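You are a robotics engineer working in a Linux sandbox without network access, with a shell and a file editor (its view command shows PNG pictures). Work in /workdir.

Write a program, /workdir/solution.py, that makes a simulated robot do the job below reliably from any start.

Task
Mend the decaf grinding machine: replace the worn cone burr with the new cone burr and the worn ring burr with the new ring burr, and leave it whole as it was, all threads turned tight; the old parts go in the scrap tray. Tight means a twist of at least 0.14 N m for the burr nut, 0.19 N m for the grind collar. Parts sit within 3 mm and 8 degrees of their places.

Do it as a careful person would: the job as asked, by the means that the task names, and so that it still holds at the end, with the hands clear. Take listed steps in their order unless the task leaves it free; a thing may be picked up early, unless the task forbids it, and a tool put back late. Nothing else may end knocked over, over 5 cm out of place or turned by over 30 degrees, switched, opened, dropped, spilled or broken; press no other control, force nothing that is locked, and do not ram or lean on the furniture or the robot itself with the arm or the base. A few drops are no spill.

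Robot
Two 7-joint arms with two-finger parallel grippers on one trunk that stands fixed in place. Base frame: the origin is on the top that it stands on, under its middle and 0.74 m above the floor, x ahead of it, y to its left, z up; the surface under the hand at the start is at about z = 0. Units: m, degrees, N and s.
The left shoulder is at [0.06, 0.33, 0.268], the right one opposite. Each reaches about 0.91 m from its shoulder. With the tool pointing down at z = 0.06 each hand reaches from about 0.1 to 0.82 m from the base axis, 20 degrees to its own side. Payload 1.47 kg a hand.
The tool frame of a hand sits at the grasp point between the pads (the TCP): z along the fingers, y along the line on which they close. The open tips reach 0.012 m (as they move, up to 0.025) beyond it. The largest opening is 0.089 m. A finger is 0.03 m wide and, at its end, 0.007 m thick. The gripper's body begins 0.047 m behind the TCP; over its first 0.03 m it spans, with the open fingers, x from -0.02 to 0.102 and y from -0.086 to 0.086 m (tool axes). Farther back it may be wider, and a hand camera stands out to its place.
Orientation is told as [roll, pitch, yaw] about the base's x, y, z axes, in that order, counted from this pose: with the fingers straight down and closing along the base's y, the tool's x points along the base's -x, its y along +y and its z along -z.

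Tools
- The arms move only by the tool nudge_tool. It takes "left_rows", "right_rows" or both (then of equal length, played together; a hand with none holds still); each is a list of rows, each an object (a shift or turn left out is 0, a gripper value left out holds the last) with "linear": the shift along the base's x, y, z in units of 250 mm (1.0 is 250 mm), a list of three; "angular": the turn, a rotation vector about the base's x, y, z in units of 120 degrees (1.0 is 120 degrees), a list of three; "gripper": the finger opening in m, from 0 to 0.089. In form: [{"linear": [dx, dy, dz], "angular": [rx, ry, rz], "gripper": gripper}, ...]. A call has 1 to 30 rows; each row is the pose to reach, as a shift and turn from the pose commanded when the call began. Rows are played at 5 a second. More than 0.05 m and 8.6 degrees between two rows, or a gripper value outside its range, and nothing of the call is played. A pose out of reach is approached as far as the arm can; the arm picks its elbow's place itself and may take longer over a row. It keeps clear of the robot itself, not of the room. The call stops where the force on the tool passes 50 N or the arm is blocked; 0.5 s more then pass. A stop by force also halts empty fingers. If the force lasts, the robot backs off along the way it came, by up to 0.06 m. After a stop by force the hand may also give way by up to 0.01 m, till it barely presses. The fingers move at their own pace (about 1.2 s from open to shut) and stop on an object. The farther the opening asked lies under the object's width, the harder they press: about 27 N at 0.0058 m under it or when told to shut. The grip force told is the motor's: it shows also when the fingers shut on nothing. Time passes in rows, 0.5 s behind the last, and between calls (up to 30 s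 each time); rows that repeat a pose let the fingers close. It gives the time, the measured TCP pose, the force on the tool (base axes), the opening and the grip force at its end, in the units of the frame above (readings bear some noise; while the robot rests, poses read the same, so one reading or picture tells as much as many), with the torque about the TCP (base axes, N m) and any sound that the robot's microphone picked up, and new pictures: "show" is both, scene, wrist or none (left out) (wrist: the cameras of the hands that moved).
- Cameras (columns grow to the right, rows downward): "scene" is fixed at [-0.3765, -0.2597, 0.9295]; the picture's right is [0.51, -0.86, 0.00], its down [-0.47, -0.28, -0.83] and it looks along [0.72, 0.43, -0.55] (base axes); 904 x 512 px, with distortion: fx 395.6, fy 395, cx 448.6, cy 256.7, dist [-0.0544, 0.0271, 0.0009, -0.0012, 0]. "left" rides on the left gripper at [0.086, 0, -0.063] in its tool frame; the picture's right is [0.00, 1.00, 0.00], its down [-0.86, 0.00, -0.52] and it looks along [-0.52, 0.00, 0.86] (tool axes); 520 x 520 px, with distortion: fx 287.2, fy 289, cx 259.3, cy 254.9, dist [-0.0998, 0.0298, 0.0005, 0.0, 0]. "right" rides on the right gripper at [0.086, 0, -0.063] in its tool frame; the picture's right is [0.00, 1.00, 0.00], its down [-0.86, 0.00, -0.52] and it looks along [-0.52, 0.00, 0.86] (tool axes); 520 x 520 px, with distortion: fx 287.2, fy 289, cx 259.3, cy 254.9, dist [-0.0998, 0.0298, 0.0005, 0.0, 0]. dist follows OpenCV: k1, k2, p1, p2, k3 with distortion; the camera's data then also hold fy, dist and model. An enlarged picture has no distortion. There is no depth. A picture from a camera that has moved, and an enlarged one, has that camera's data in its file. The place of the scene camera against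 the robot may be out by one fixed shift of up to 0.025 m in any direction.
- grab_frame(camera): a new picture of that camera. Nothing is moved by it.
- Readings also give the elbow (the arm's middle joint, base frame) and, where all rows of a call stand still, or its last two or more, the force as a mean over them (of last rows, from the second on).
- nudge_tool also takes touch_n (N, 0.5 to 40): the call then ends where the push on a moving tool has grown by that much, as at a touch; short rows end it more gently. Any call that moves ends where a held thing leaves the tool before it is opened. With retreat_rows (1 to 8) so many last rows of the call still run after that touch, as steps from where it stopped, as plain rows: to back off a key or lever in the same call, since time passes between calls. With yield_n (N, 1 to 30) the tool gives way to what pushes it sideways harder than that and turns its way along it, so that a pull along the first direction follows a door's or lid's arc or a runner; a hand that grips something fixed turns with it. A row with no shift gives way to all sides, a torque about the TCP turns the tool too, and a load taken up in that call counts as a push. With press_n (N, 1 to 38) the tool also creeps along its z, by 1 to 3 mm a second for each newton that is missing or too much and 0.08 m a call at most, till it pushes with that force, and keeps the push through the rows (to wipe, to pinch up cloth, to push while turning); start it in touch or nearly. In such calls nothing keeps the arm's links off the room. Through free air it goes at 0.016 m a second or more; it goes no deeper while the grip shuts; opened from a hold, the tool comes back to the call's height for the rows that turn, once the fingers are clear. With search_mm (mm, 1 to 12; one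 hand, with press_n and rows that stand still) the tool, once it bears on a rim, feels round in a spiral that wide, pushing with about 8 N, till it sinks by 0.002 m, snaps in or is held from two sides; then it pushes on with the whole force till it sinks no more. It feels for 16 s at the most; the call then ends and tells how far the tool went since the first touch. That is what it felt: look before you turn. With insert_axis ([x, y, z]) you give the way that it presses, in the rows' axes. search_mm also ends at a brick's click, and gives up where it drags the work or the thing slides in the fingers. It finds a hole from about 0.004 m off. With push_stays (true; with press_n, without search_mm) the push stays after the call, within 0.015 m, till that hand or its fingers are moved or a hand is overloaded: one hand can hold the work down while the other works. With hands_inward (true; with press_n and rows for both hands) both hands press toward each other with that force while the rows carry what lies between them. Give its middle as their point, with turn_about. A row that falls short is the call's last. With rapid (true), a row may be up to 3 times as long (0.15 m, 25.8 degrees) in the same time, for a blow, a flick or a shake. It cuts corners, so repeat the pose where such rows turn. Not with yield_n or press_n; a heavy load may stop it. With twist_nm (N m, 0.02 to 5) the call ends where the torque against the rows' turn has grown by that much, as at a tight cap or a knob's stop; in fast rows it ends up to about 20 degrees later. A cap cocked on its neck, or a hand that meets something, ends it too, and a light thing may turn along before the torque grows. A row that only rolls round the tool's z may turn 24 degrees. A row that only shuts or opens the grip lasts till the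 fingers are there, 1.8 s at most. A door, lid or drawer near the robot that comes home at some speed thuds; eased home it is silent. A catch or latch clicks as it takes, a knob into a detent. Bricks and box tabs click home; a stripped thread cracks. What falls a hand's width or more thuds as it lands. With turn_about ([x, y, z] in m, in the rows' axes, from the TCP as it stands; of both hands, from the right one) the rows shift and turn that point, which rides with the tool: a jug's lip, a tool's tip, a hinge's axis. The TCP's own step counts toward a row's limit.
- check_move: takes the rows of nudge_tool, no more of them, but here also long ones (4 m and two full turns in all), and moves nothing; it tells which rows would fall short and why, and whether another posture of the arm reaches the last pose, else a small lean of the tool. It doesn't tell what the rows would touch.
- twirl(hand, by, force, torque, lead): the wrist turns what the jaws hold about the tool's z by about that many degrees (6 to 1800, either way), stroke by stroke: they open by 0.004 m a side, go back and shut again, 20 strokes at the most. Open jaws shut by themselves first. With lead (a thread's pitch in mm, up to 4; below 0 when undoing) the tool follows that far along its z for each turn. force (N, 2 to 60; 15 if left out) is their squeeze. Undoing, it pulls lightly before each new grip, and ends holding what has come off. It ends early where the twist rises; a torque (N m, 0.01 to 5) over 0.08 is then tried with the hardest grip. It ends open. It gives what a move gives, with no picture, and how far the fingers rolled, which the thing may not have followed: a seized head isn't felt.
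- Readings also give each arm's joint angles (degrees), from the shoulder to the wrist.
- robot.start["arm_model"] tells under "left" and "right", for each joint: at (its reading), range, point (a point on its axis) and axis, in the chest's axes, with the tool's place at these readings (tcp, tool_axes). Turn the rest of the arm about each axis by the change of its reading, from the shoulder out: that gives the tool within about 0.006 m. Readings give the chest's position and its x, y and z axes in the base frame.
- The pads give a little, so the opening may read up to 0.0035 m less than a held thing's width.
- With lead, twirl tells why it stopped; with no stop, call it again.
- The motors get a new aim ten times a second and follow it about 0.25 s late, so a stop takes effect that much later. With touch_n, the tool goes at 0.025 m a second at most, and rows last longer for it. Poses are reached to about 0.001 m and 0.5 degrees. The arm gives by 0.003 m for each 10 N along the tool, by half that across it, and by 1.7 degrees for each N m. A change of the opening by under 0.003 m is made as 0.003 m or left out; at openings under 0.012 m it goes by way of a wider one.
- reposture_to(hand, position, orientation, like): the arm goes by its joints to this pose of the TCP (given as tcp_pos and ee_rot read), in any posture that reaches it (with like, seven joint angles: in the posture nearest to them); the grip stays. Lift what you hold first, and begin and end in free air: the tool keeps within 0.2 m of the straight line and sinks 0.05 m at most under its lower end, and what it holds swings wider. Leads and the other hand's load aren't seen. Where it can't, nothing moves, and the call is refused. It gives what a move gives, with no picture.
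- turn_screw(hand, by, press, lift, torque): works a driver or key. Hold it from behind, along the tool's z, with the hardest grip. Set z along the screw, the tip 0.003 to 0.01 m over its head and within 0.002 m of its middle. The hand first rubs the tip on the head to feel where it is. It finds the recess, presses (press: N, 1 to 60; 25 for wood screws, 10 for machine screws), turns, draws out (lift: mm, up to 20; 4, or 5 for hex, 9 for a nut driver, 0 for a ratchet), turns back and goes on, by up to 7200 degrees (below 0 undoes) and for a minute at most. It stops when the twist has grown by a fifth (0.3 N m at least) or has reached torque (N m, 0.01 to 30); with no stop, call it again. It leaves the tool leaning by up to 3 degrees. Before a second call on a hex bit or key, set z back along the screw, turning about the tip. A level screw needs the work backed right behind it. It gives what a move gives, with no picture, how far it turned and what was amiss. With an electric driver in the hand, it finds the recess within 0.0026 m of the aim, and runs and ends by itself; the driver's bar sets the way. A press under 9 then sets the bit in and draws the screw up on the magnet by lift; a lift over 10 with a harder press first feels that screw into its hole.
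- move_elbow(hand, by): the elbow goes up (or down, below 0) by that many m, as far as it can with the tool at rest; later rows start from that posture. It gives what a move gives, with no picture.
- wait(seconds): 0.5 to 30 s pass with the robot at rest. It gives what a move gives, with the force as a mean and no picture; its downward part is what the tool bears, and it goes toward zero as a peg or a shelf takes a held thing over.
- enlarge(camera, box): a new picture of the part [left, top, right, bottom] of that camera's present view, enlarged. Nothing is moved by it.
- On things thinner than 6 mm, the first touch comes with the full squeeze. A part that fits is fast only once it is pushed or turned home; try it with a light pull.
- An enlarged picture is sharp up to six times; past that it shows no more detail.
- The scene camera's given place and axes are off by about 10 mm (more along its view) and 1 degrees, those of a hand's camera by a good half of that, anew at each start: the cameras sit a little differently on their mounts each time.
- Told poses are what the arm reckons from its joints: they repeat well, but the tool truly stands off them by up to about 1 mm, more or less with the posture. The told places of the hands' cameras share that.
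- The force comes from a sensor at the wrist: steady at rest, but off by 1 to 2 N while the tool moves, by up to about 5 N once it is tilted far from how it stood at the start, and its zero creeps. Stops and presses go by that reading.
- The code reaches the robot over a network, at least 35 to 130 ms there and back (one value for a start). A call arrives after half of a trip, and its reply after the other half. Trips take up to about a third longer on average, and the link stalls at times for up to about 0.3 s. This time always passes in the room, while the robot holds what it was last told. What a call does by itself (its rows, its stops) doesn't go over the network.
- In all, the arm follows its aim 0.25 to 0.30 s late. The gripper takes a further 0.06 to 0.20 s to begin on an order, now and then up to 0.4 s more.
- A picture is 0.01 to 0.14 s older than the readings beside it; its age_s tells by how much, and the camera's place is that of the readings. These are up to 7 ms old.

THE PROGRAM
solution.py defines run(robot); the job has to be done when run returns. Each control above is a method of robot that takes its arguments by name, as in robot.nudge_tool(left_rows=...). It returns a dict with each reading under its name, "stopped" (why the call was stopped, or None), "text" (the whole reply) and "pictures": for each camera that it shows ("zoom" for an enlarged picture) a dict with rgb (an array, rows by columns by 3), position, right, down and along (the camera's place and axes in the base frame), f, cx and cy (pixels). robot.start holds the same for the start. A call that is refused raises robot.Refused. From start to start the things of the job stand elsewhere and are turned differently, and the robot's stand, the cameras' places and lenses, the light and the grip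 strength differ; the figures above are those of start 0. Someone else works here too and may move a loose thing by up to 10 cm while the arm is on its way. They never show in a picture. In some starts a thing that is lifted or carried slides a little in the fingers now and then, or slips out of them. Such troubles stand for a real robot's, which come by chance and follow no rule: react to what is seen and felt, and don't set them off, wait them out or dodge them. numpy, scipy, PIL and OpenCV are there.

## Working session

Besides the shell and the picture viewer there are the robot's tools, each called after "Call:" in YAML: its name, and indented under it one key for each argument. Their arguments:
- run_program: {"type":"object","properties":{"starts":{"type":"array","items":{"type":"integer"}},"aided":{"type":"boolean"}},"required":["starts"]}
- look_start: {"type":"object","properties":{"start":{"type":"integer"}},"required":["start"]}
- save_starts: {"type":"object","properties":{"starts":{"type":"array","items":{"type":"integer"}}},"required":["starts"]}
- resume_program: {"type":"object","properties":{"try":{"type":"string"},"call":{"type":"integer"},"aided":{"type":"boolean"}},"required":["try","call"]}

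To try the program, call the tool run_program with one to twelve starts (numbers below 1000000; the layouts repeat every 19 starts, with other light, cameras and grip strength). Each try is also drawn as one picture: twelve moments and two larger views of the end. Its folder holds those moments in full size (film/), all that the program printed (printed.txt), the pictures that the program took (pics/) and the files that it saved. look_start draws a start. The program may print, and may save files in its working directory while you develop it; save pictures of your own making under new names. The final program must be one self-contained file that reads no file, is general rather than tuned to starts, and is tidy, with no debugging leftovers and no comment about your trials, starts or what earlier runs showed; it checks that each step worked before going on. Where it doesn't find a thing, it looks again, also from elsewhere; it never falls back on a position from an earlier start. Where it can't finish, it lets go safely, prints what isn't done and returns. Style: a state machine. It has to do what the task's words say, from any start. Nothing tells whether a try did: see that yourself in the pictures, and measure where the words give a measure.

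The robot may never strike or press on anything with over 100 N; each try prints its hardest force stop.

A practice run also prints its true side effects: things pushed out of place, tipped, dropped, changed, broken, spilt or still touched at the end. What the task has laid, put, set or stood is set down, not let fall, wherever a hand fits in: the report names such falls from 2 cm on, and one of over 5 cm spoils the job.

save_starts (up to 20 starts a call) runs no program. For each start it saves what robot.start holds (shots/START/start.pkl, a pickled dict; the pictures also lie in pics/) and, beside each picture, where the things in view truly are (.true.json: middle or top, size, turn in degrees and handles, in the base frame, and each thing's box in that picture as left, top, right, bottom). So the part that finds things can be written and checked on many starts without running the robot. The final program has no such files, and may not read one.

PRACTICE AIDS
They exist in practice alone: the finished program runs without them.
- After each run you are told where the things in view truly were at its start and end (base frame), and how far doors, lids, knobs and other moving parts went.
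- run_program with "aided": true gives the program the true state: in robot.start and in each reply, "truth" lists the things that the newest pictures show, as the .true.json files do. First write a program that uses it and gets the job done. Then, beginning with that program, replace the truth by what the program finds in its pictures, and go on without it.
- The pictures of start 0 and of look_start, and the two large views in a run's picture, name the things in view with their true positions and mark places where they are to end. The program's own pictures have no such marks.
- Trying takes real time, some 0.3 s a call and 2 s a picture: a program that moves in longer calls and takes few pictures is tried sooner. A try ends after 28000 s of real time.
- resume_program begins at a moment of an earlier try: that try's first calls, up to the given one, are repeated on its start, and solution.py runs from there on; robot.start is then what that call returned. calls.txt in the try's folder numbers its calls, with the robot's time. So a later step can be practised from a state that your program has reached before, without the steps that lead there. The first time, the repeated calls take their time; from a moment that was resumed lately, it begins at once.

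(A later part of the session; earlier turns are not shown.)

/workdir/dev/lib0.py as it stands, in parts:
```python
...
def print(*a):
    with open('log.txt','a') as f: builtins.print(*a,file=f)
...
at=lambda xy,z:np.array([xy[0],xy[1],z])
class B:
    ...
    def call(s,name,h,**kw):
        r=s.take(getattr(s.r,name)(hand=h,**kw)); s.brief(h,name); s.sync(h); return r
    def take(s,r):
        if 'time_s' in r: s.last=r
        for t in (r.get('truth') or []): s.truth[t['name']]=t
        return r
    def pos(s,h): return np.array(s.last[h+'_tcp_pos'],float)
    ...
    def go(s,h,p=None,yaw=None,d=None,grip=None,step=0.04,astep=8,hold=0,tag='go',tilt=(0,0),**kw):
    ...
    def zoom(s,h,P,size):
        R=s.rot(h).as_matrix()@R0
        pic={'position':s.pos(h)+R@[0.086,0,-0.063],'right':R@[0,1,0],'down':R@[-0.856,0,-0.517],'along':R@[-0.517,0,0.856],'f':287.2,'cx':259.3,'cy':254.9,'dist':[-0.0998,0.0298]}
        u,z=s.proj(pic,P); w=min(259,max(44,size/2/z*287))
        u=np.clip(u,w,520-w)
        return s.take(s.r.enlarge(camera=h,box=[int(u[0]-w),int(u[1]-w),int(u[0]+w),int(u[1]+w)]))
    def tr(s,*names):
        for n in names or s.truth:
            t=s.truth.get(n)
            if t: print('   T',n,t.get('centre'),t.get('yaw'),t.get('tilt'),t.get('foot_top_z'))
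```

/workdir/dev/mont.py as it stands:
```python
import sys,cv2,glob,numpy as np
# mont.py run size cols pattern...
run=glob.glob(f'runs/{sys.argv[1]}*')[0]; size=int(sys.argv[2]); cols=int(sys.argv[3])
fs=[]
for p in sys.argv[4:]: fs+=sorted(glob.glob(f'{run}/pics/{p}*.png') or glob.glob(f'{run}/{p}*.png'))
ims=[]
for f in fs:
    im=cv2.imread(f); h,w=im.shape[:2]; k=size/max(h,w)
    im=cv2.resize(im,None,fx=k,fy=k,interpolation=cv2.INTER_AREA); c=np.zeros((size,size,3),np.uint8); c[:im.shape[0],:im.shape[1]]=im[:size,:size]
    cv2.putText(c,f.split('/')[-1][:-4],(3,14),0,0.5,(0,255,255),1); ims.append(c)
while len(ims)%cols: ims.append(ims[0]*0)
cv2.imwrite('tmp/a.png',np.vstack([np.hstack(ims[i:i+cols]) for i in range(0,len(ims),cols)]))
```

Call:
resume_program:
  try: "runs/008_start0"
  call: 40
  aided: true

```text
start 0: the program ran to its end; ended at 231 s after 44 calls; force stops 0; side effects: burr nut is still touched; picture: runs/009_start0/film.png
truly, at the start (base frame, m): decaf grinder middle [0.281, 0.038, 0.087], turned -42.0 degrees; new cone burr middle [0.301, 0.38, 0.018], turned -87.0 degrees; new ring burr middle [0.304, 0.312, 0.017], turned -87.0 degrees; dose hopper middle [0.295, 0.055, 0.197], turned -42.0 degrees; hopper lid middle [0.295, 0.055, 0.233], turned -42.0 degrees; catch cup middle [0.251, 0.005, 0.042], turned -42.0 degrees; grind collar middle [0.295, 0.055, 0.161], turned -42.0 degrees; burr scrap tray top [0.302, -0.285, 0.006], turned -79.0 degrees; burr change leaflet middle [0.595, -0.054, 0.293], turned -92.0 degrees
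truly, at the end (base frame, m): decaf grinder middle [0.281, 0.038, 0.087], turned -42.0 degrees; new ring burr middle [0.304, 0.312, 0.017], turned -87.0 degrees; dose hopper middle [0.291, -0.12, 0.03], turned -42.0 degrees; hopper lid middle [0.291, -0.12, 0.066], turned -42.0 degrees; catch cup middle [0.251, 0.005, 0.042], turned -42.0 degrees; burr nut middle [0.295, 0.055, 0.172], turned -49.0 degrees; grind collar middle [0.3, 0.22, 0.018], turned 4.0 degrees; worn cone burr middle [0.295, 0.055, 0.152], turned -42.0 degrees; worn ring burr middle [0.301, -0.255, 0.017], turned -42.0 degrees; burr scrap tray top [0.302, -0.285, 0.006], turned -79.0 degrees; orange t-shirt middle [0.313, 0.604, 0.036], its own corners (two of the hem, then the upper outer ends) [[0.258, 0.522, 0.006], [0.25, 0.688, 0.013], [0.287, 0.655, 0.015], [0.309, 0.573, 0.005]], the middle of its top edge [0.322, 0.664, 0.009], 19% lying open; spares tray middle [0.303, 0.342, 0.008], turned -87.0 degrees; burr change leaflet middle [0.595, -0.054, 0.293], turned -92.0 degrees; laundry basket middle [0.306, 0.598, 0.023], turned -90.0 degrees; scrap tray middle [0.302, -0.285, 0.013], turned -79.0 degrees; coffee bag middle [0.572, 0.01, -0.147], turned -84.0 degrees
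```

```bash
cd /workdir; cut -c1-130 runs/009*/log.txt; cat runs/009*/calls.txt | tail -1
```

```text
tip r p=200.1 -200.3 12.2 r=0.1 0.0 180.0 F=0.3 0.1 0.3 T=0.01 0.02 0.0 g=0.0888/0.1 stopped in row 14 (right hand): the force on 
tip r p=200.5 -199.7 17.2 r=0.0 0.1 180.0 F=0.2 -0.1 0.7 T=0.02 0.0 0.0 g=0.0749/0.4 stopped in row 11 (right hand): the force on 
tip r p=199.3 -200.6 21.0 r=0.0 0.1 180.0 F=0.0 0.2 0.8 T=-0.02 -0.01 0.0 g=0.06/0.0 stopped in row 8 (right hand): the force on t
tip r p=200.3 -199.4 23.2 r=0.0 0.1 180.0 F=0.2 0.1 0.6 T=-0.02 0.0 0.0 g=0.048/0.1 stopped in row 6 (right hand): the force on th
tip r p=200.1 -200.1 24.2 r=-0.1 0.0 -180.0 F=-0.3 0.0 0.8 T=-0.01 0.01 0.0 g=0.0347/0.0 stopped in row 6 (right hand): the force 
tip r p=199.4 -200.7 25.1 r=-0.1 0.0 180.0 F=0.1 -0.1 0.2 T=0.03 0.0 0.0 g=0.02/0.0 stopped in row 5 (right hand): the force on th
tip r p=200.3 -199.4 24.1 r=-0.1 0.0 180.0 F=0.3 -0.1 0.6 T=0.01 0.02 0.0 g=0.0/20.9 stopped in row 6 (right hand): the force on t
grip ring r p=294.7 54.7 175.2 r=0.2 -0.3 -90.0 F=0.0 -0.3 0.1 T=0.03 0.0 0.0 g=0.0477/26.7 
pull r p=295.3 54.9 176.6 r=0.2 -0.4 -90.0 F=0.0 -0.4 -1.4 T=0.06 0.0 0.0 g=0.0477/27.4 
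pull r p=295.6 55.1 178.3 r=0.2 -0.4 -90.0 F=0.0 -0.2 -1.4 T=0.03 0.0 0.0 g=0.0477/26.8 
   T worn ring burr [0.295, 0.055, 0.236] -42.0 0 [0.225, 0.247]
   T decaf grinder [0.281, 0.038, 0.087] -42.0 0 [0.0, 0.174]
set r p=300.2 -254.8 41.1 r=0.1 -0.4 -89.9 F=0.3 0.2 0.5 T=-0.04 0.04 0.01 g=0.0477/26.8 stopped in row 6 (right hand): the force 
at nut r p=294.4 54.9 190.7 r=0.0 0.1 -119.9 F=0.0 -0.1 0.3 T=0.0 0.0 0.0 g=0.04/0.0 
grip nut r p=295.1 54.5 190.8 r=0.1 0.1 -119.9 F=2.4 -1.3 0.3 T=-0.04 -0.06 0.04 g=0.0203/27.1 
ccw r p=295.2 54.7 190.9 r=0.2 0.1 -118.4 F=1.9 -2.5 0.7 T=-0.05 -0.03 -0.01 g=0.0203/26.7 
ccw r p=295.1 54.7 190.8 r=0.3 0.0 -116.4 F=2.1 -3.7 1.1 T=0.01 -0.04 0.02 g=0.02/26.6 
ccw r p=295.2 54.6 190.9 r=0.0 0.2 -114.2 F=1.3 -3.5 1.5 T=0.02 0.04 0.07 g=0.02/27.2 
ccw r p=295.3 55.0 190.9 r=0.2 0.2 -110.2 F=2.8 0.9 0.4 T=-0.01 0.02 -0.07 g=0.0195/26.9 
ccw r p=295.2 55.0 190.9 r=0.2 0.3 -100.3 F=0.7 -0.6 0.4 T=0.02 0.0 0.02 g=0.0195/27.0 
ccw r p=295.1 54.9 190.9 r=0.2 0.3 -90.2 F=-0.2 0.1 0.5 T=-0.01 -0.03 0.02 g=0.0195/26.9 
   T burr nut [0.295, 0.055, 0.172] -22.0 0 [0.164, 0.179]
   T worn cone burr [0.295, 0.055, 0.152] -42.0 0 [0.14, 0.164]
   T decaf grinder [0.281, 0.038, 0.087] -42.0 0 [0.0, 0.174]
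cw r p=295.2 54.9 190.9 r=0.2 0.3 -100.2 F=0.2 -0.2 0.0 T=0.05 0.04 0.0 g=0.0195/26.9 
cw r p=295.3 54.9 190.9 r=0.2 0.3 -109.8 F=0.2 -0.6 0.3 T=0.06 0.1 0.05 g=0.0195/27.6 
cw r p=295.2 54.7 190.9 r=0.2 0.4 -119.6 F=2.5 1.3 0.0 T=-0.08 -0.09 0.2 g=0.0195/26.7 
cw r p=295.5 54.9 190.8 r=0.1 0.2 -129.8 F=3.4 1.5 0.1 T=0.08 -0.01 0.18 g=0.0208/27.0 
   T burr nut [0.295, 0.055, 0.172] -49.0 0 [0.164, 0.179]
   T worn cone burr [0.295, 0.055, 0.152] -42.0 0 [0.14, 0.164]
   T decaf grinder [0.281, 0.038, 0.087] -42.0 0 [0.0, 0.174]
84 231.2 s grab_frame
```

```bash
cd /workdir; cat > dev/e1.py <<'E'
def run(robot):
    b=B(robot); A=np.array([0.295,0.055]); h='right'
    for k in range(6):
        b.call('twirl',h,by=-360,force=40,lead=-1.25)
        b.take(robot.grab_frame(camera=h)); b.tr('burr nut')
        if b.last['right_finger_force']>5: break
    b.go(h,d=[0,0,0.003],hold=2,tag='pull')
    b.go(h,d=[0,0,0.05],step=0.01,hold=2,show='wrist'); b.tr('burr nut','worn cone burr')
    b.go(h,p=at(A,0.24),yaw=-180,show='wrist');b.zoom(h,at(A,0.165),0.07)
    N=[0.2,-0.2]
    b.go(h,p=at(N,0.26)); b.go(h,p=at(N,0.04))
    b.go(h,d=[0,0,-0.03],step=0.002,touch_n=3,tag='set')
    b.go(h,grip=0.045,hold=2)
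    b.go(h,p=at(N,0.08),show='wrist'); b.tr('burr nut'); b.zoom(h,at(N,0.01),0.05)
    b.go(h,p=at(N,0.26))
    b.go(h,p=at(A,0.26),yaw=-90)
    b.go(h,p=at(A,0.182),step=0.02,grip=0.04,tag='at cone'); b.zoom(h,at(A,0.16),0.07)
    b.go(h,grip=0.0,hold=2,tag='grip cone')
    for i in range(3): b.go(h,d=[0,0,0.002],hold=2,tag='pull')
    b.go(h,p=at(A,0.26),step=0.01,hold=2,show='wrist'); b.tr('worn cone burr','decaf grinder')
    S=[0.30,-0.315]
    b.go(h,p=at(S,0.26)); b.go(h,p=at(S,0.06))
    b.go(h,d=[0,0,-0.03],step=0.002,touch_n=3,tag='set')
    b.go(h,grip=0.04,hold=2)
    b.go(h,p=at(S,0.26),show='wrist')
    b.go(h,p=at(A,0.26))
    b.go(h,p=at(A,0.20),grip=0.089);b.zoom(h,at(A,0.16),0.07)
    b.go(h,p=at(A,0.17));b.zoom(h,at(A,0.16),0.07)
    b.go(h,p=at(A,0.3))
    b.go(h,p=[0.3,-0.35,0.3])
E
cat dev/lib0.py dev/e1.py > solution.py
```

```text
(no output)
```

Call:
resume_program:
  try: "runs/009_start0"
  call: 84
  aided: true

```text
start 0: the program ran to its end; ended at 490 s after 44 calls; force stops 0; side effects: none; picture: runs/010_start0/film.png
truly, at the start (base frame, m): decaf grinder middle [0.281, 0.038, 0.087], turned -42.0 degrees; new cone burr middle [0.301, 0.38, 0.018], turned -87.0 degrees; new ring burr middle [0.304, 0.312, 0.017], turned -87.0 degrees; dose hopper middle [0.295, 0.055, 0.197], turned -42.0 degrees; hopper lid middle [0.295, 0.055, 0.233], turned -42.0 degrees; catch cup middle [0.251, 0.005, 0.042], turned -42.0 degrees; grind collar middle [0.295, 0.055, 0.161], turned -42.0 degrees; burr scrap tray top [0.302, -0.285, 0.006], turned -79.0 degrees; burr change leaflet middle [0.595, -0.054, 0.293], turned -92.0 degrees
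truly, at the end (base frame, m): decaf grinder middle [0.291, 0.037, 0.087], turned -42.0 degrees; new cone burr middle [0.301, 0.38, 0.018], turned -87.0 degrees; new ring burr middle [0.304, 0.312, 0.017], turned -87.0 degrees; dose hopper middle [0.291, -0.12, 0.03], turned -42.0 degrees; hopper lid middle [0.291, -0.12, 0.066], turned -42.0 degrees; catch cup middle [0.27, 0.002, 0.042], turned -46.0 degrees; burr nut middle [0.305, 0.054, 0.179], turned -67.0 degrees; grind collar middle [0.3, 0.22, 0.018], turned 4.0 degrees; worn cone burr middle [0.306, 0.053, 0.152], turned -41.0 degrees; worn ring burr middle [0.3, -0.255, 0.017], turned -39.0 degrees; burr scrap tray top [0.299, -0.285, 0.006], turned -80.0 degrees; scrap tray middle [0.299, -0.285, 0.013], turned -80.0 degrees; orange t-shirt middle [0.313, 0.604, 0.036], its own corners (two of the hem, then the upper outer ends) [[0.258, 0.522, 0.006], [0.25, 0.688, 0.013], [0.287, 0.655, 0.015], [0.309, 0.573, 0.005]], the middle of its top edge [0.322, 0.664, 0.009], 19% lying open; spares tray middle [0.303, 0.342, 0.008], turned -87.0 degrees; laundry basket middle [0.306, 0.598, 0.023], turned -90.0 degrees; red napkin middle [0.264, -0.533, 0.018], its own corners [[0.197, -0.45, 0.005], [0.176, -0.61, 0.005], [0.356, -0.594, 0.005], [0.324, -0.449, 0.005]], 33% lying open
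```

```bash
cd /workdir; cut -c1-200 runs/010*/log.txt; cat runs/010*/calls.txt | tail -1; python3 dev/mont.py 010 400 5 '*zoom'
```

```text
twirl r p=295.0 54.2 192.4 r=-0.2 -0.7 49.1 F=0.1 -0.2 0.1 T=0.02 0.02 0.0 g=0.0317/0.1  fingers rolled: -360.0 strokes: 4
   T burr nut [0.295, 0.055, 0.173] -64.0 0 [0.165, 0.18]
twirl r p=295.1 54.1 194.3 r=0.0 -0.8 49.4 F=0.0 0.0 0.1 T=-0.01 0.0 0.0 g=0.0296/0.1  fingers rolled: -360.0 strokes: 3
   T burr nut [0.295, 0.055, 0.174] -64.0 0 [0.166, 0.181]
twirl r p=295.0 54.3 195.3 r=0.7 -0.6 25.7 F=-0.2 0.2 0.2 T=-0.03 -0.03 0.0 g=0.0296/0.0  fingers rolled: -360.0 strokes: 3
   T burr nut [0.295, 0.055, 0.175] -87.0 0 [0.168, 0.183]
twirl r p=295.6 54.3 196.6 r=0.9 -0.4 25.3 F=0.0 0.2 0.2 T=-0.04 0.0 0.0 g=0.0296/0.0  fingers rolled: -360.0 strokes: 3
   T burr nut [0.295, 0.055, 0.176] -88.0 0 [0.169, 0.184]
twirl r p=295.1 54.0 197.4 r=0.9 0.0 25.8 F=0.0 -0.2 0.4 T=0.01 0.0 0.0 g=0.0296/0.1  fingers rolled: -360.0 strokes: 3
   T burr nut [0.295, 0.055, 0.178] -87.0 0 [0.17, 0.185]
twirl r p=295.0 54.1 198.5 r=0.6 0.0 25.7 F=0.0 -0.1 0.0 T=0.01 0.0 0.0 g=0.0307/0.0  fingers rolled: -360.0 strokes: 3
   T burr nut [0.295, 0.055, 0.179] -87.0 0 [0.171, 0.186]
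pull r p=294.9 54.1 201.4 r=0.6 0.0 25.7 F=0.3 -0.2 0.1 T=0.03 0.04 0.0 g=0.0307/0.0 
   T burr nut [0.295, 0.055, 0.179] -87.0 0 [0.171, 0.186]
   T worn cone burr [0.295, 0.054, 0.152] -42.0 0 [0.14, 0.164]
set r p=200.1 -200.1 24.8 r=-0.1 -0.1 -179.9 F=0.1 0.1 0.7 T=-0.01 0.0 0.01 g=0.0307/0.0 stopped in row 10 (right hand): the force on the tool changed by as much as was asked; the commanded pose now 
   T burr nut [0.295, 0.055, 0.179] -87.0 0 [0.171, 0.186]
at cone r p=294.8 55.1 182.1 r=0.2 -0.2 -90.2 F=0.1 -0.4 0.2 T=0.05 0.02 0.0 g=0.0397/0.1 
grip cone r p=295.0 55.2 182.0 r=0.2 -0.1 -90.2 F=0.9 -0.5 0.2 T=0.08 0.0 0.01 g=0.0208/26.7 
pull r p=295.1 55.0 182.7 r=0.2 -0.1 -90.2 F=0.5 -0.6 -3.1 T=0.06 0.01 0.0 g=0.0208/27.0 
pull r p=295.2 54.9 184.8 r=0.2 -0.1 -90.2 F=0.1 -0.8 -3.7 T=0.04 0.0 0.0 g=0.0208/27.0 
pull r p=295.1 54.8 186.8 r=0.2 -0.1 -90.2 F=0.1 -0.9 -4.0 T=0.06 0.01 0.0 g=0.0208/27.0 
go r p=294.8 55.5 256.0 r=0.2 0.1 -90.2 F=0.3 -0.4 0.3 T=0.05 0.04 0.01 g=0.0/21.7 stopped in row 8 (right hand): the held thing left the tool; the commanded pose is now the measured one
   T worn cone burr [0.306, 0.053, 0.152] -41.0 0 [0.14, 0.164]
   T decaf grinder [0.291, 0.037, 0.087] -42.0 0 [0.0, 0.174]
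set r p=300.6 -315.0 30.7 r=0.1 -0.1 -90.2 F=0.2 -0.2 0.2 T=0.03 0.03 0.01 g=0.0/21.7 
128 490.4 s nudge_tool
```

View /workdir/tmp/a.png

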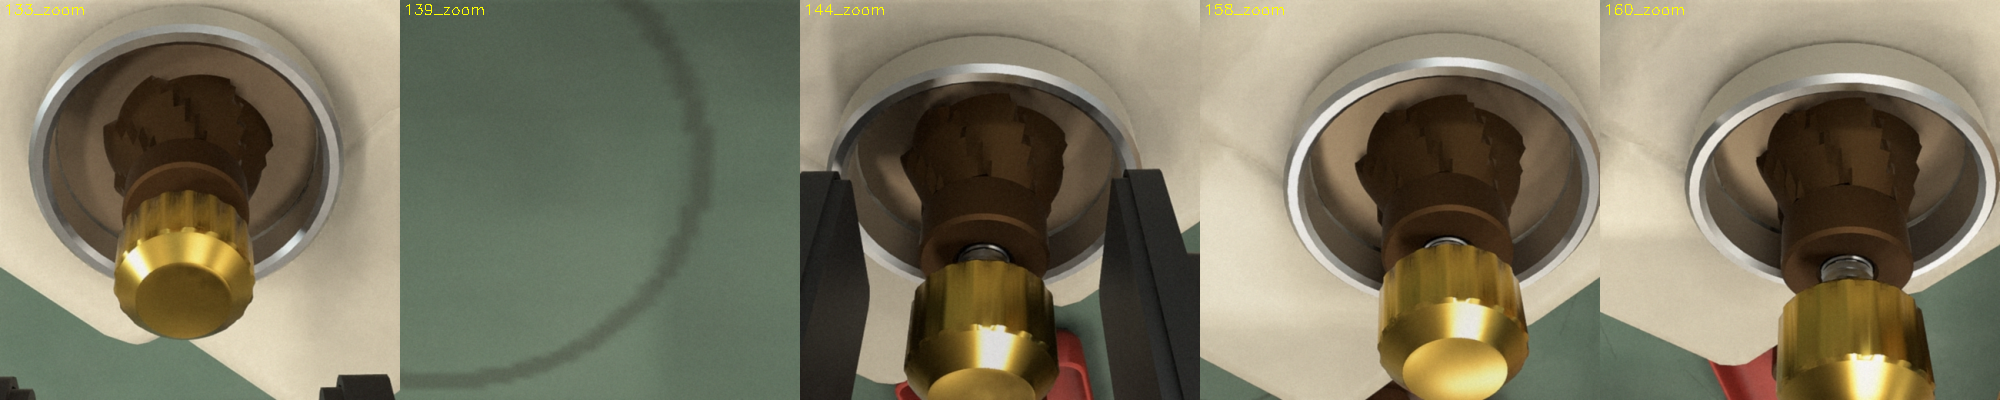

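```bash
cd /workdir; python3 - <<'E'
s=open('dev/e1.py').read()
s=s.replace("by=-360,force=40","by=-180,force=40").replace("range(6)","range(8)")
s=s.replace("    b.go(h,d=[0,0,0.003],hold=2,tag='pull')\n","    else: return\n    b.go(h,d=[0,0,0.003],hold=2,tag='pull')\n",1)
s=s.replace("for i in range(3): b.go(h,d=[0,0,0.002],hold=2,tag='pull')","for i in range(8): b.go(h,d=[0,0,0.004],hold=2,tag='pull')")
open('dev/e1.py','w').write(s)
E
cat dev/lib0.py dev/e1.py > solution.py
```

```text
(no output)
```

Call:
resume_program:
  try: "runs/010_start0"
  call: 96
  aided: true

```text
start 0: the program ran to its end; ended at 514 s after 39 calls; force stops 0; side effects: none; picture: runs/011_start0/film.png
truly, at the start (base frame, m): decaf grinder middle [0.281, 0.038, 0.087], turned -42.0 degrees; new cone burr middle [0.301, 0.38, 0.018], turned -87.0 degrees; new ring burr middle [0.304, 0.312, 0.017], turned -87.0 degrees; dose hopper middle [0.295, 0.055, 0.197], turned -42.0 degrees; hopper lid middle [0.295, 0.055, 0.233], turned -42.0 degrees; catch cup middle [0.251, 0.005, 0.042], turned -42.0 degrees; grind collar middle [0.295, 0.055, 0.161], turned -42.0 degrees; burr scrap tray top [0.302, -0.285, 0.006], turned -79.0 degrees; burr change leaflet middle [0.595, -0.054, 0.293], turned -92.0 degrees
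truly, at the end (base frame, m): decaf grinder middle [0.281, 0.038, 0.087], turned -42.0 degrees; new cone burr middle [0.301, 0.38, 0.018], turned -87.0 degrees; new ring burr middle [0.304, 0.312, 0.017], turned -87.0 degrees; dose hopper middle [0.291, -0.12, 0.03], turned -42.0 degrees; hopper lid middle [0.291, -0.12, 0.066], turned -42.0 degrees; catch cup middle [0.251, 0.005, 0.042], turned -42.0 degrees; burr nut middle [0.214, -0.15, 0.008], turned -101.0 degrees; grind collar middle [0.3, 0.22, 0.018], turned 4.0 degrees; worn cone burr middle [0.3, -0.316, 0.018], turned -42.0 degrees; worn ring burr middle [0.301, -0.255, 0.017], turned -38.0 degrees; burr scrap tray top [0.302, -0.285, 0.006], turned -79.0 degrees; scrap tray middle [0.302, -0.285, 0.013], turned -79.0 degrees; orange t-shirt middle [0.313, 0.604, 0.036], its own corners (two of the hem, then the upper outer ends) [[0.258, 0.522, 0.006], [0.25, 0.688, 0.013], [0.287, 0.655, 0.015], [0.309, 0.573, 0.005]], the middle of its top edge [0.322, 0.664, 0.009], 19% lying open; spares tray middle [0.303, 0.342, 0.008], turned -87.0 degrees; laundry basket middle [0.306, 0.598, 0.023], turned -90.0 degrees; red napkin middle [0.264, -0.533, 0.018], its own corners [[0.197, -0.45, 0.005], [0.176, -0.61, 0.005], [0.356, -0.594, 0.005], [0.324, -0.449, 0.005]], 33% lying open
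```

```bash
cd /workdir; cut -c1-150 runs/011*/log.txt; cat runs/011*/calls.txt | tail -1; python3 dev/mont.py 011 400 5 '*zoom'
```

```text
twirl r p=294.9 54.5 203.5 r=0.6 -0.1 25.7 F=0.2 -0.4 -0.1 T=0.05 0.03 0.0 g=0.0195/27.3 it has come off its thread and is still held fingers rolled: 
   T burr nut [0.295, 0.055, 0.184] 93.0 1 [0.176, 0.192]
pull r p=295.1 54.6 206.8 r=0.6 -0.1 25.7 F=0.0 -0.5 -0.1 T=0.07 -0.01 0.01 g=0.0195/27.1 
   T burr nut [0.295, 0.054, 0.237] 93.0 1 [0.23, 0.245]
   T worn cone burr [0.295, 0.054, 0.152] -42.0 0 [0.14, 0.164]
go r p=200.7 -197.7 258.8 r=-0.5 0.2 -179.9 F=-0.1 -0.3 0.1 T=0.04 0.0 -0.01 g=0.0/21.5 stopped in row 7 (right hand): the held thing left the tool; t
set r p=200.7 -200.0 24.4 r=0.0 0.1 -179.9 F=0.0 -0.1 0.7 T=0.03 0.0 0.01 g=0.0/22.5 stopped in row 10 (right hand): the force on the tool changed by 
   T burr nut [0.214, -0.15, 0.008] -101.0 0 [0.0, 0.015]
at cone r p=294.5 55.6 181.8 r=0.2 -0.1 -90.2 F=0.2 -0.2 0.2 T=0.03 0.03 0.0 g=0.0397/0.0 
grip cone r p=294.7 55.6 181.9 r=0.2 -0.1 -90.2 F=0.9 -0.1 0.3 T=0.0 -0.01 0.01 g=0.0208/26.6 
pull r p=294.5 55.5 185.8 r=0.2 -0.1 -90.2 F=0.6 -0.2 -0.3 T=0.02 0.02 0.0 g=0.0208/26.5 
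pull r p=294.6 55.3 189.7 r=0.2 -0.1 -90.2 F=0.2 -0.2 -0.4 T=0.02 0.01 0.0 g=0.0208/27.3 
pull r p=294.8 55.3 193.9 r=0.2 -0.1 -90.2 F=0.3 -0.1 -0.7 T=0.01 0.04 0.01 g=0.0208/26.7 
pull r p=294.9 55.2 197.8 r=0.2 -0.1 -90.2 F=0.1 -0.2 -0.6 T=0.03 0.02 0.0 g=0.0208/26.8 
pull r p=294.6 55.2 201.5 r=0.2 -0.1 -90.2 F=0.4 -0.1 -0.5 T=0.03 0.04 0.0 g=0.0208/27.1 
pull r p=294.7 55.1 205.8 r=0.2 -0.1 -90.2 F=0.0 0.0 -0.6 T=-0.01 0.0 0.0 g=0.0208/26.7 
pull r p=294.7 55.3 209.8 r=0.2 -0.1 -90.2 F=0.1 -0.2 -0.7 T=0.02 0.02 0.0 g=0.0208/27.4 
pull r p=294.6 55.3 213.4 r=0.2 -0.1 -90.2 F=0.2 -0.1 -0.7 T=0.0 0.02 0.01 g=0.0208/27.0 
   T worn cone burr [0.295, 0.055, 0.231] -42.0 0 [0.219, 0.243]
   T decaf grinder [0.281, 0.038, 0.087] -42.0 0 [0.0, 0.174]
set r p=299.8 -314.7 47.7 r=0.1 -0.1 -90.2 F=0.1 -0.4 0.7 T=0.03 0.02 0.01 g=0.0208/27.4 stopped in row 8 (right hand): the force on the tool changed 
135 514.1 s nudge_tool
```

View /workdir/tmp/a.png

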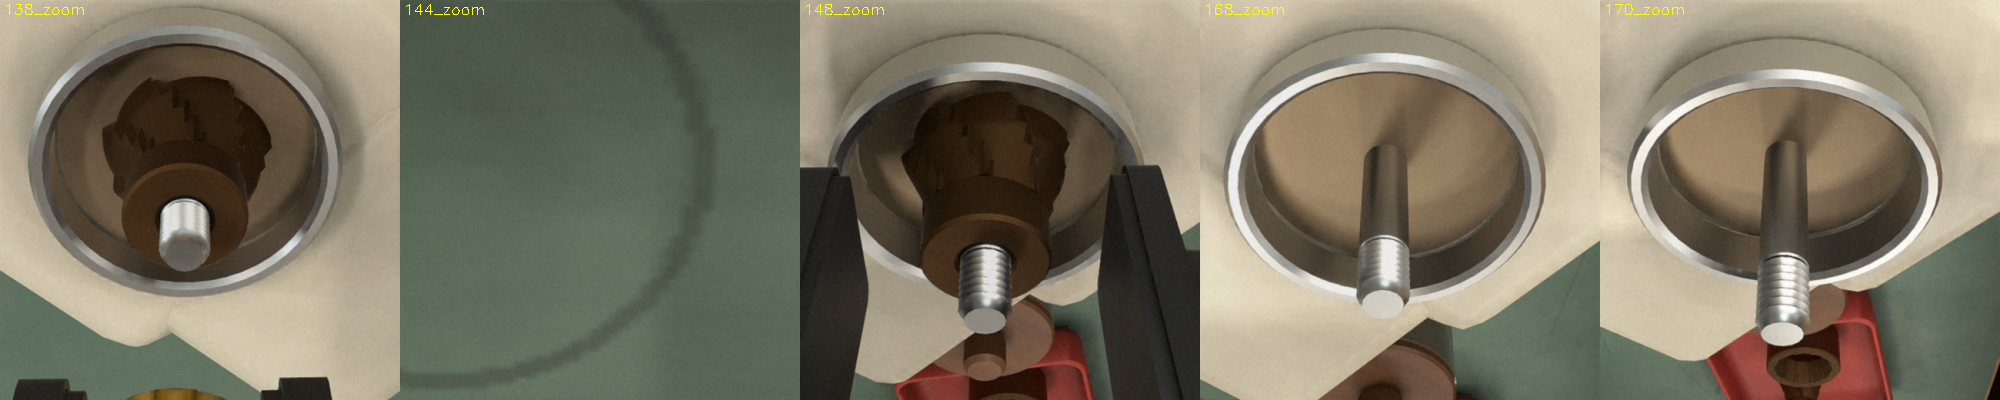

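```bash
cd /workdir; sed -n 97,108p runs/011*/calls.txt | tr '\n' ';'; cat > dev/e1.py <<'E'
def run(robot):
    b=B(robot); A=np.array([0.295,0.055]); h='right'
    N=[0.2,-0.2]
    for k in range(1,9):
        r=b.go(h,p=at(A+(N-A)*k/8,0.26),show='wrist',tag='c'); b.tr('burr nut')
        if r['stopped']: print(r['text']); break
E
cat dev/lib0.py dev/e1.py > solution.py
```

```text
97 448.9 s twirl;98 449.1 s grab_frame;99 450.3 s nudge_tool;100 452.4 s nudge_tool;101 455.8 s nudge_tool;102 459.0 s nudge_tool;103 459.2 s enlarge;104 461.1 s nudge_tool;105 464.9 s nudge_tool;106 467.6 s nudge_tool;107 469.7 s nudge_tool;108 470.8 s nudge_tool;
```

Call:
resume_program:
  try: "runs/011_start0"
  call: 103
  aided: true

```text
start 0: the program ran to its end; ended at 467 s after 8 calls; force stops 0; side effects: burr nut is still touched; picture: runs/012_start0/film.png
truly, at the start (base frame, m): decaf grinder middle [0.281, 0.038, 0.087], turned -42.0 degrees; new cone burr middle [0.301, 0.38, 0.018], turned -87.0 degrees; new ring burr middle [0.304, 0.312, 0.017], turned -87.0 degrees; dose hopper middle [0.295, 0.055, 0.197], turned -42.0 degrees; hopper lid middle [0.295, 0.055, 0.233], turned -42.0 degrees; catch cup middle [0.251, 0.005, 0.042], turned -42.0 degrees; grind collar middle [0.295, 0.055, 0.161], turned -42.0 degrees; burr scrap tray top [0.302, -0.285, 0.006], turned -79.0 degrees; burr change leaflet middle [0.595, -0.054, 0.293], turned -92.0 degrees
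truly, at the end (base frame, m): decaf grinder middle [0.281, 0.038, 0.087], turned -42.0 degrees; new cone burr middle [0.301, 0.38, 0.018], turned -87.0 degrees; new ring burr middle [0.304, 0.312, 0.017], turned -87.0 degrees; dose hopper middle [0.291, -0.12, 0.03], turned -42.0 degrees; hopper lid middle [0.291, -0.12, 0.066], turned -42.0 degrees; catch cup middle [0.251, 0.005, 0.042], turned -42.0 degrees; burr nut middle [0.2, -0.2, 0.241], turned -113.0 degrees; grind collar middle [0.3, 0.22, 0.018], turned 4.0 degrees; worn cone burr middle [0.295, 0.054, 0.152], turned -42.0 degrees; worn ring burr middle [0.301, -0.255, 0.017], turned -38.0 degrees; burr scrap tray top [0.302, -0.285, 0.006], turned -79.0 degrees; scrap tray middle [0.302, -0.285, 0.013], turned -79.0 degrees; orange t-shirt middle [0.313, 0.604, 0.036], its own corners (two of the hem, then the upper outer ends) [[0.258, 0.522, 0.006], [0.25, 0.688, 0.013], [0.287, 0.655, 0.015], [0.309, 0.573, 0.005]], the middle of its top edge [0.322, 0.664, 0.009], 19% lying open; spares tray middle [0.303, 0.342, 0.008], turned -87.0 degrees; laundry basket middle [0.306, 0.598, 0.023], turned -90.0 degrees; burr change leaflet middle [0.595, -0.054, 0.293], turned -92.0 degrees
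```

```bash
cd /workdir; cut -c1-200 runs/012*/log.txt | grep -v '^left\|^right\|^chest'
```

```text
c r p=283.7 23.6 260.8 r=-0.4 0.0 -179.9 F=0.3 -0.2 0.1 T=0.02 0.02 0.02 g=0.0195/27.2 
   T burr nut [0.284, 0.024, 0.241] -113.0 0 [0.234, 0.249]
c r p=271.0 -8.5 260.2 r=-0.5 0.0 -179.8 F=-0.1 -0.6 -0.3 T=0.07 0.0 0.0 g=0.0195/26.9 
   T burr nut [0.271, -0.008, 0.241] -113.0 0 [0.233, 0.248]
c r p=258.9 -40.3 260.3 r=-0.4 0.0 -179.9 F=0.0 -0.3 -0.1 T=0.03 0.01 0.01 g=0.0195/27.2 
   T burr nut [0.259, -0.04, 0.241] -113.0 0 [0.233, 0.248]
c r p=247.5 -72.2 260.8 r=-0.4 0.0 -179.8 F=0.2 -0.4 0.2 T=0.05 0.03 0.0 g=0.0195/26.6 
   T burr nut [0.248, -0.072, 0.241] -113.0 0 [0.234, 0.249]
c r p=234.8 -104.0 260.2 r=-0.4 0.0 -179.8 F=0.2 -0.3 0.2 T=0.04 0.03 0.0 g=0.0195/26.8 
   T burr nut [0.235, -0.104, 0.241] -113.0 0 [0.233, 0.248]
c r p=223.4 -136.0 260.2 r=-0.3 0.0 -179.9 F=-0.2 -0.3 -0.1 T=0.04 0.0 0.01 g=0.0195/27.4 
   T burr nut [0.224, -0.136, 0.24] -113.0 0 [0.233, 0.248]
c r p=211.1 -168.3 260.1 r=-0.2 0.0 -179.9 F=0.0 -0.4 -0.5 T=0.05 0.01 0.01 g=0.0195/27.3 
   T burr nut [0.211, -0.168, 0.241] -113.0 0 [0.233, 0.248]
c r p=199.9 -199.9 260.6 r=-0.2 0.1 -179.9 F=0.3 -0.2 -0.2 T=0.03 0.04 0.0 g=0.0195/26.8 
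   T burr nut [0.2, -0.2, 0.241] -113.0 0 [0.233, 0.248]
```

```bash
cd /workdir; cat > dev/e1.py <<'E'
def run(robot):
    b=B(robot); A=np.array([0.2953,0.0548]); h='left'
    C=np.array([0.301,0.38])
    b.go(h,p=at(C,0.15),yaw=180)
    b.go(h,p=at(C,0.06),grip=0.05,step=0.02)
    for z,y in ((0.040,180),(0.043,180),(0.045,180),(0.047,90),(0.047,180)):
        b.go(h,grip=0.04,hold=1); b.go(h,p=at(C,z),yaw=y,step=0.01)
        b.go(h,grip=0.0,hold=2,tag='grip',show='wrist'); b.tr('new cone burr')
    b.go(h,p=at(C,0.24),step=0.02,show='wrist');b.zoom(h,at(C,0.22),0.05); b.tr('new cone burr')
    b.go(h,p=at(A,0.24),step=0.02)
    for off in ((0,0),(1,0),(2,0),(3,0),(0,1),(0,2),(0,3),(0,0)):
        P=A+np.array(off)/1000
        b.go(h,p=at(P,0.221),step=0.01)
        r=b.go(h,p=at(P,0.178),step=0.002,touch_n=4,tag=f'ins{off}',show='wrist'); b.tr('new cone burr')
        if off==(0,0): print(r['text'].split('\n')[-1])
        b.go(h,d=[0,0,0.222-b.pos(h)[2]],step=0.01)
    b.go(h,p=at(A,0.178),step=0.002,touch_n=4,tag='ins')
    b.go(h,grip=0.04,hold=1)
    b.go(h,p=at(A,0.26),show='wrist'); b.tr('new cone burr','decaf grinder')
    b.go(h,p=[0.3,0.42,0.26])
    h='right'; N=np.array([0.214,-0.15])
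    b.go(h,p=at(N,0.3),yaw=-110,grip=0.045)
    b.go(h,p=at(N,0.1),show='wrist')
E
cat dev/lib0.py dev/e1.py > solution.py
```

```text
(no output)
```

Call:
resume_program:
  try: "runs/011_start0"
  call: 135
  aided: true

```text
start 0: the program ran to its end; ended at 609 s after 50 calls; force stops 0; side effects: none; picture: runs/013_start0/film.png
truly, at the start (base frame, m): decaf grinder middle [0.281, 0.038, 0.087], turned -42.0 degrees; new cone burr middle [0.301, 0.38, 0.018], turned -87.0 degrees; new ring burr middle [0.304, 0.312, 0.017], turned -87.0 degrees; dose hopper middle [0.295, 0.055, 0.197], turned -42.0 degrees; hopper lid middle [0.295, 0.055, 0.233], turned -42.0 degrees; catch cup middle [0.251, 0.005, 0.042], turned -42.0 degrees; grind collar middle [0.295, 0.055, 0.161], turned -42.0 degrees; burr scrap tray top [0.302, -0.285, 0.006], turned -79.0 degrees; burr change leaflet middle [0.595, -0.054, 0.293], turned -92.0 degrees
truly, at the end (base frame, m): decaf grinder middle [0.281, 0.038, 0.087], turned -42.0 degrees; new cone burr middle [0.295, 0.055, 0.152], turned -67.0 degrees; new ring burr middle [0.304, 0.312, 0.017], turned -87.0 degrees; dose hopper middle [0.291, -0.12, 0.03], turned -42.0 degrees; hopper lid middle [0.291, -0.12, 0.066], turned -42.0 degrees; catch cup middle [0.251, 0.005, 0.042], turned -42.0 degrees; burr nut middle [0.2, -0.202, 0.008], turned -113.0 degrees; grind collar middle [0.3, 0.22, 0.018], turned 4.0 degrees; worn cone burr middle [0.299, -0.316, 0.018], turned -42.0 degrees; worn ring burr middle [0.301, -0.255, 0.017], turned -38.0 degrees; burr scrap tray top [0.302, -0.285, 0.006], turned -79.0 degrees; scrap tray middle [0.302, -0.285, 0.013], turned -79.0 degrees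; spares tray middle [0.303, 0.342, 0.008], turned -87.0 degrees; orange t-shirt middle [0.313, 0.604, 0.036], its own corners (two of the hem, then the upper outer ends) [[0.258, 0.522, 0.006], [0.25, 0.688, 0.013], [0.287, 0.655, 0.015], [0.309, 0.573, 0.005]], the middle of its top edge [0.322, 0.664, 0.009], 19% lying open; laundry basket middle [0.306, 0.598, 0.023], turned -90.0 degrees; red napkin middle [0.264, -0.533, 0.018], its own corners [[0.197, -0.45, 0.005], [0.176, -0.61, 0.005], [0.356, -0.594, 0.005], [0.324, -0.449, 0.005]], 33% lying open
```

```bash
cd /workdir; cut -c1-125 runs/013*/log.txt; tail -1 runs/013*/calls.txt; python3 dev/mont.py 013 400 2 '*zoom' '*right'
```

```text
grip l p=302.7 380.6 43.2 r=0.0 0.2 -180.0 F=0.3 -1.4 6.6 T=0.01 0.06 -0.02 g=0.0216/26.8 
   T new cone burr [0.303, 0.38, 0.018] -84.0 0 [0.006, 0.03]
grip l p=301.4 380.4 44.4 r=0.0 0.3 180.0 F=-0.1 -0.3 3.8 T=-0.04 0.06 -0.01 g=0.0203/27.1 
   T new cone burr [0.304, 0.38, 0.018] -76.0 0 [0.006, 0.03]
grip l p=301.1 380.3 44.3 r=0.0 0.2 180.0 F=0.2 -0.3 -0.3 T=0.05 0.06 -0.01 g=0.0203/26.8 
   T new cone burr [0.303, 0.38, 0.018] -76.0 0 [0.006, 0.03]
grip l p=300.7 380.1 47.4 r=-0.1 -0.1 89.8 F=0.2 -0.3 -0.1 T=0.05 0.02 -0.01 g=0.0192/27.2 
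   T new cone burr [0.301, 0.38, 0.018] -67.0 0 [0.006, 0.03]
grip l p=301.1 380.1 46.9 r=0.1 0.0 -179.7 F=0.4 -0.4 -0.4 T=0.02 0.07 -0.01 g=0.0192/26.7 
   T new cone burr [0.301, 0.38, 0.018] -67.0 0 [0.006, 0.03]
   T new cone burr [0.301, 0.38, 0.211] -67.0 0 [0.199, 0.223]
ins(0, 0) l p=295.7 54.5 181.1 r=0.1 0.0 -179.8 F=0.2 -0.1 -0.1 T=0.05 0.09 0.0 g=0.0192/26.6 stopped in row 22 (left hand): 
   T new cone burr [0.295, 0.054, 0.152] -67.0 0 [0.14, 0.164]
stopped in row 22 (left hand): the force on the tool changed by as much as was asked; the commanded pose now lies on the row'
ins(1, 0) l p=295.9 54.7 180.6 r=0.1 0.0 -179.7 F=0.1 0.2 -0.3 T=0.02 0.06 0.0 g=0.0192/26.7 stopped in row 22 (left hand): t
   T new cone burr [0.296, 0.055, 0.152] -67.0 0 [0.14, 0.164]
ins(2, 0) l p=297.3 55.1 213.8 r=0.1 0.0 -179.7 F=0.7 -0.3 -1.3 T=0.05 0.11 0.01 g=0.0192/27.0 stopped in row 6 (left hand): 
   T new cone burr [0.297, 0.055, 0.185] -67.0 2 [0.172, 0.198]
ins(3, 0) l p=298.1 55.0 213.5 r=-0.4 -0.3 -179.8 F=0.2 -0.1 -1.5 T=0.03 0.05 0.0 g=0.0192/27.5 stopped in row 6 (left hand):
   T new cone burr [0.297, 0.055, 0.185] -67.0 4 [0.171, 0.198]
ins(0, 1) l p=296.1 55.2 201.3 r=0.1 0.6 -179.8 F=0.9 -0.9 -1.9 T=-0.03 0.03 0.0 g=0.0192/26.9 stopped in row 13 (left hand):
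   T new cone burr [0.296, 0.055, 0.173] -67.0 3 [0.16, 0.185]
ins(0, 2) l p=295.0 57.1 214.8 r=-0.1 -0.1 -179.8 F=0.1 -0.2 0.0 T=0.07 0.08 -0.01 g=0.0192/26.6 stopped in row 6 (left hand)
   T new cone burr [0.294, 0.057, 0.186] -67.0 3 [0.173, 0.199]
ins(0, 3) l p=294.7 57.8 214.9 r=-0.1 -0.1 -179.8 F=0.1 0.0 -0.2 T=0.04 0.08 0.0 g=0.0192/26.9 stopped in row 6 (left hand): 
   T new cone burr [0.294, 0.058, 0.186] -67.0 3 [0.173, 0.199]
ins(0, 0) l p=295.8 54.8 181.1 r=-0.1 -0.1 -179.8 F=0.3 -0.1 0.1 T=0.01 0.07 0.0 g=0.0192/27.1 stopped in row 22 (left hand):
   T new cone burr [0.295, 0.055, 0.152] -67.0 2 [0.14, 0.165]
stopped in row 22 (left hand): the force on the tool changed by as much as was asked; the commanded pose now lies on the row'
ins l p=295.7 54.8 180.8 r=-0.1 0.0 -179.8 F=1.0 -0.1 -0.1 T=-0.02 0.07 0.0 g=0.0192/26.9 stopped in row 23 (left hand): the 
   T new cone burr [0.295, 0.055, 0.152] -67.0 0 [0.14, 0.164]
   T decaf grinder [0.281, 0.038, 0.087] -42.0 0 [0.0, 0.174]
185 608.5 s nudge_tool
```

View /workdir/tmp/a.png

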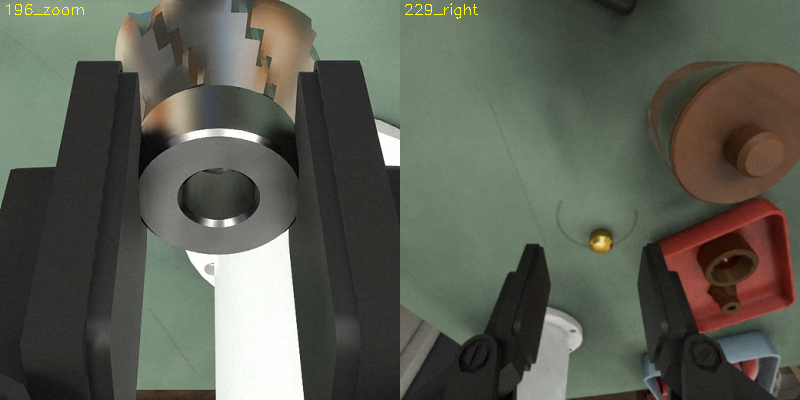

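```bash
cd /workdir; cat > dev/e1.py <<'E'
def run(robot):
    b=B(robot); A=np.array([0.2952,0.0548]); h='right'
    N=np.array([0.2,-0.202])
    b.go(h,p=at(N,0.1),yaw=-180)
    b.go(h,p=at(N,0.0265),step=0.02)
    b.go(h,grip=0.0,hold=2,tag='grip');b.go(h,grip=0.045,hold=1); b.go(h,yaw=-90)
    b.go(h,grip=0.0,hold=2,tag='grip')
    b.go(h,p=at(N,0.24),step=0.02,show='wrist');b.zoom(h,at(N,0.22),0.05); b.tr('burr nut')
    b.go(h,p=at(A,0.24),step=0.02,yaw=-90)
    for off in ((0,0),(1,0),(2,0),(3,0),(0,1),(0,2),(0,3),(0,0)):
        P=A+np.array(off)/1000
        b.go(h,p=at(P,0.206),step=0.01)
        r=b.go(h,p=at(P,0.190),step=0.001,touch_n=3,tag=f'ins{off}',show='wrist'); b.tr('burr nut')
        b.go(h,d=[0,0,0.206-b.pos(h)[2]],step=0.01,tag='up')
    r=b.go(h,p=at(A,0.190),step=0.001,touch_n=3,tag=f'ins')
    b.go(h,press_n=4,hold=3,tag='press')
    for y in (-120,-150,-180,-210,-240,-270):
        b.go(h,yaw=y,press_n=4,hold=2,tag='cw',show='wrist'); b.tr('burr nut')
    for k in range(10):
        r=b.call('twirl',h,by=360,force=30,lead=1.25,torque=0.2)
        b.take(robot.grab_frame(camera=h)); b.tr('burr nut')
        if r['stopped']: break
E
cat dev/lib0.py dev/e1.py > solution.py
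```

```text
(no output)
```

Call:
resume_program:
  try: "runs/013_start0"
  call: 185
  aided: true

```text
start 0: the program ran to its end; ended at 682 s after 43 calls; force stops 0; side effects: burr base is still touched; picture: runs/014_start0/film.png
truly, at the start (base frame, m): decaf grinder middle [0.281, 0.038, 0.087], turned -42.0 degrees; new cone burr middle [0.301, 0.38, 0.018], turned -87.0 degrees; new ring burr middle [0.304, 0.312, 0.017], turned -87.0 degrees; dose hopper middle [0.295, 0.055, 0.197], turned -42.0 degrees; hopper lid middle [0.295, 0.055, 0.233], turned -42.0 degrees; catch cup middle [0.251, 0.005, 0.042], turned -42.0 degrees; grind collar middle [0.295, 0.055, 0.161], turned -42.0 degrees; burr scrap tray top [0.302, -0.285, 0.006], turned -79.0 degrees; burr change leaflet middle [0.595, -0.054, 0.293], turned -92.0 degrees
truly, at the end (base frame, m): decaf grinder middle [0.281, 0.038, 0.087], turned -42.0 degrees; new cone burr middle [0.295, 0.055, 0.152], turned -67.0 degrees; new ring burr middle [0.304, 0.312, 0.017], turned -87.0 degrees; dose hopper middle [0.291, -0.12, 0.03], turned -42.0 degrees; hopper lid middle [0.291, -0.12, 0.066], turned -42.0 degrees; catch cup middle [0.251, 0.005, 0.042], turned -42.0 degrees; burr nut middle [0.169, -0.202, 0.008], turned -67.0 degrees; grind collar middle [0.3, 0.22, 0.018], turned 4.0 degrees; worn ring burr middle [0.301, -0.255, 0.017], turned -38.0 degrees; burr scrap tray top [0.302, -0.285, 0.006], turned -79.0 degrees; spares tray middle [0.303, 0.342, 0.008], turned -87.0 degrees; orange t-shirt middle [0.313, 0.604, 0.036], its own corners (two of the hem, then the upper outer ends) [[0.258, 0.522, 0.006], [0.25, 0.688, 0.013], [0.287, 0.655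, 0.015], [0.309, 0.573, 0.005]], the middle of its top edge [0.322, 0.664, 0.009], 19% lying open; laundry basket middle [0.306, 0.598, 0.023], turned -90.0 degrees; burr change leaflet middle [0.595, -0.054, 0.293], turned -92.0 degrees; scrap tray middle [0.302, -0.285, 0.013], turned -79.0 degrees
```

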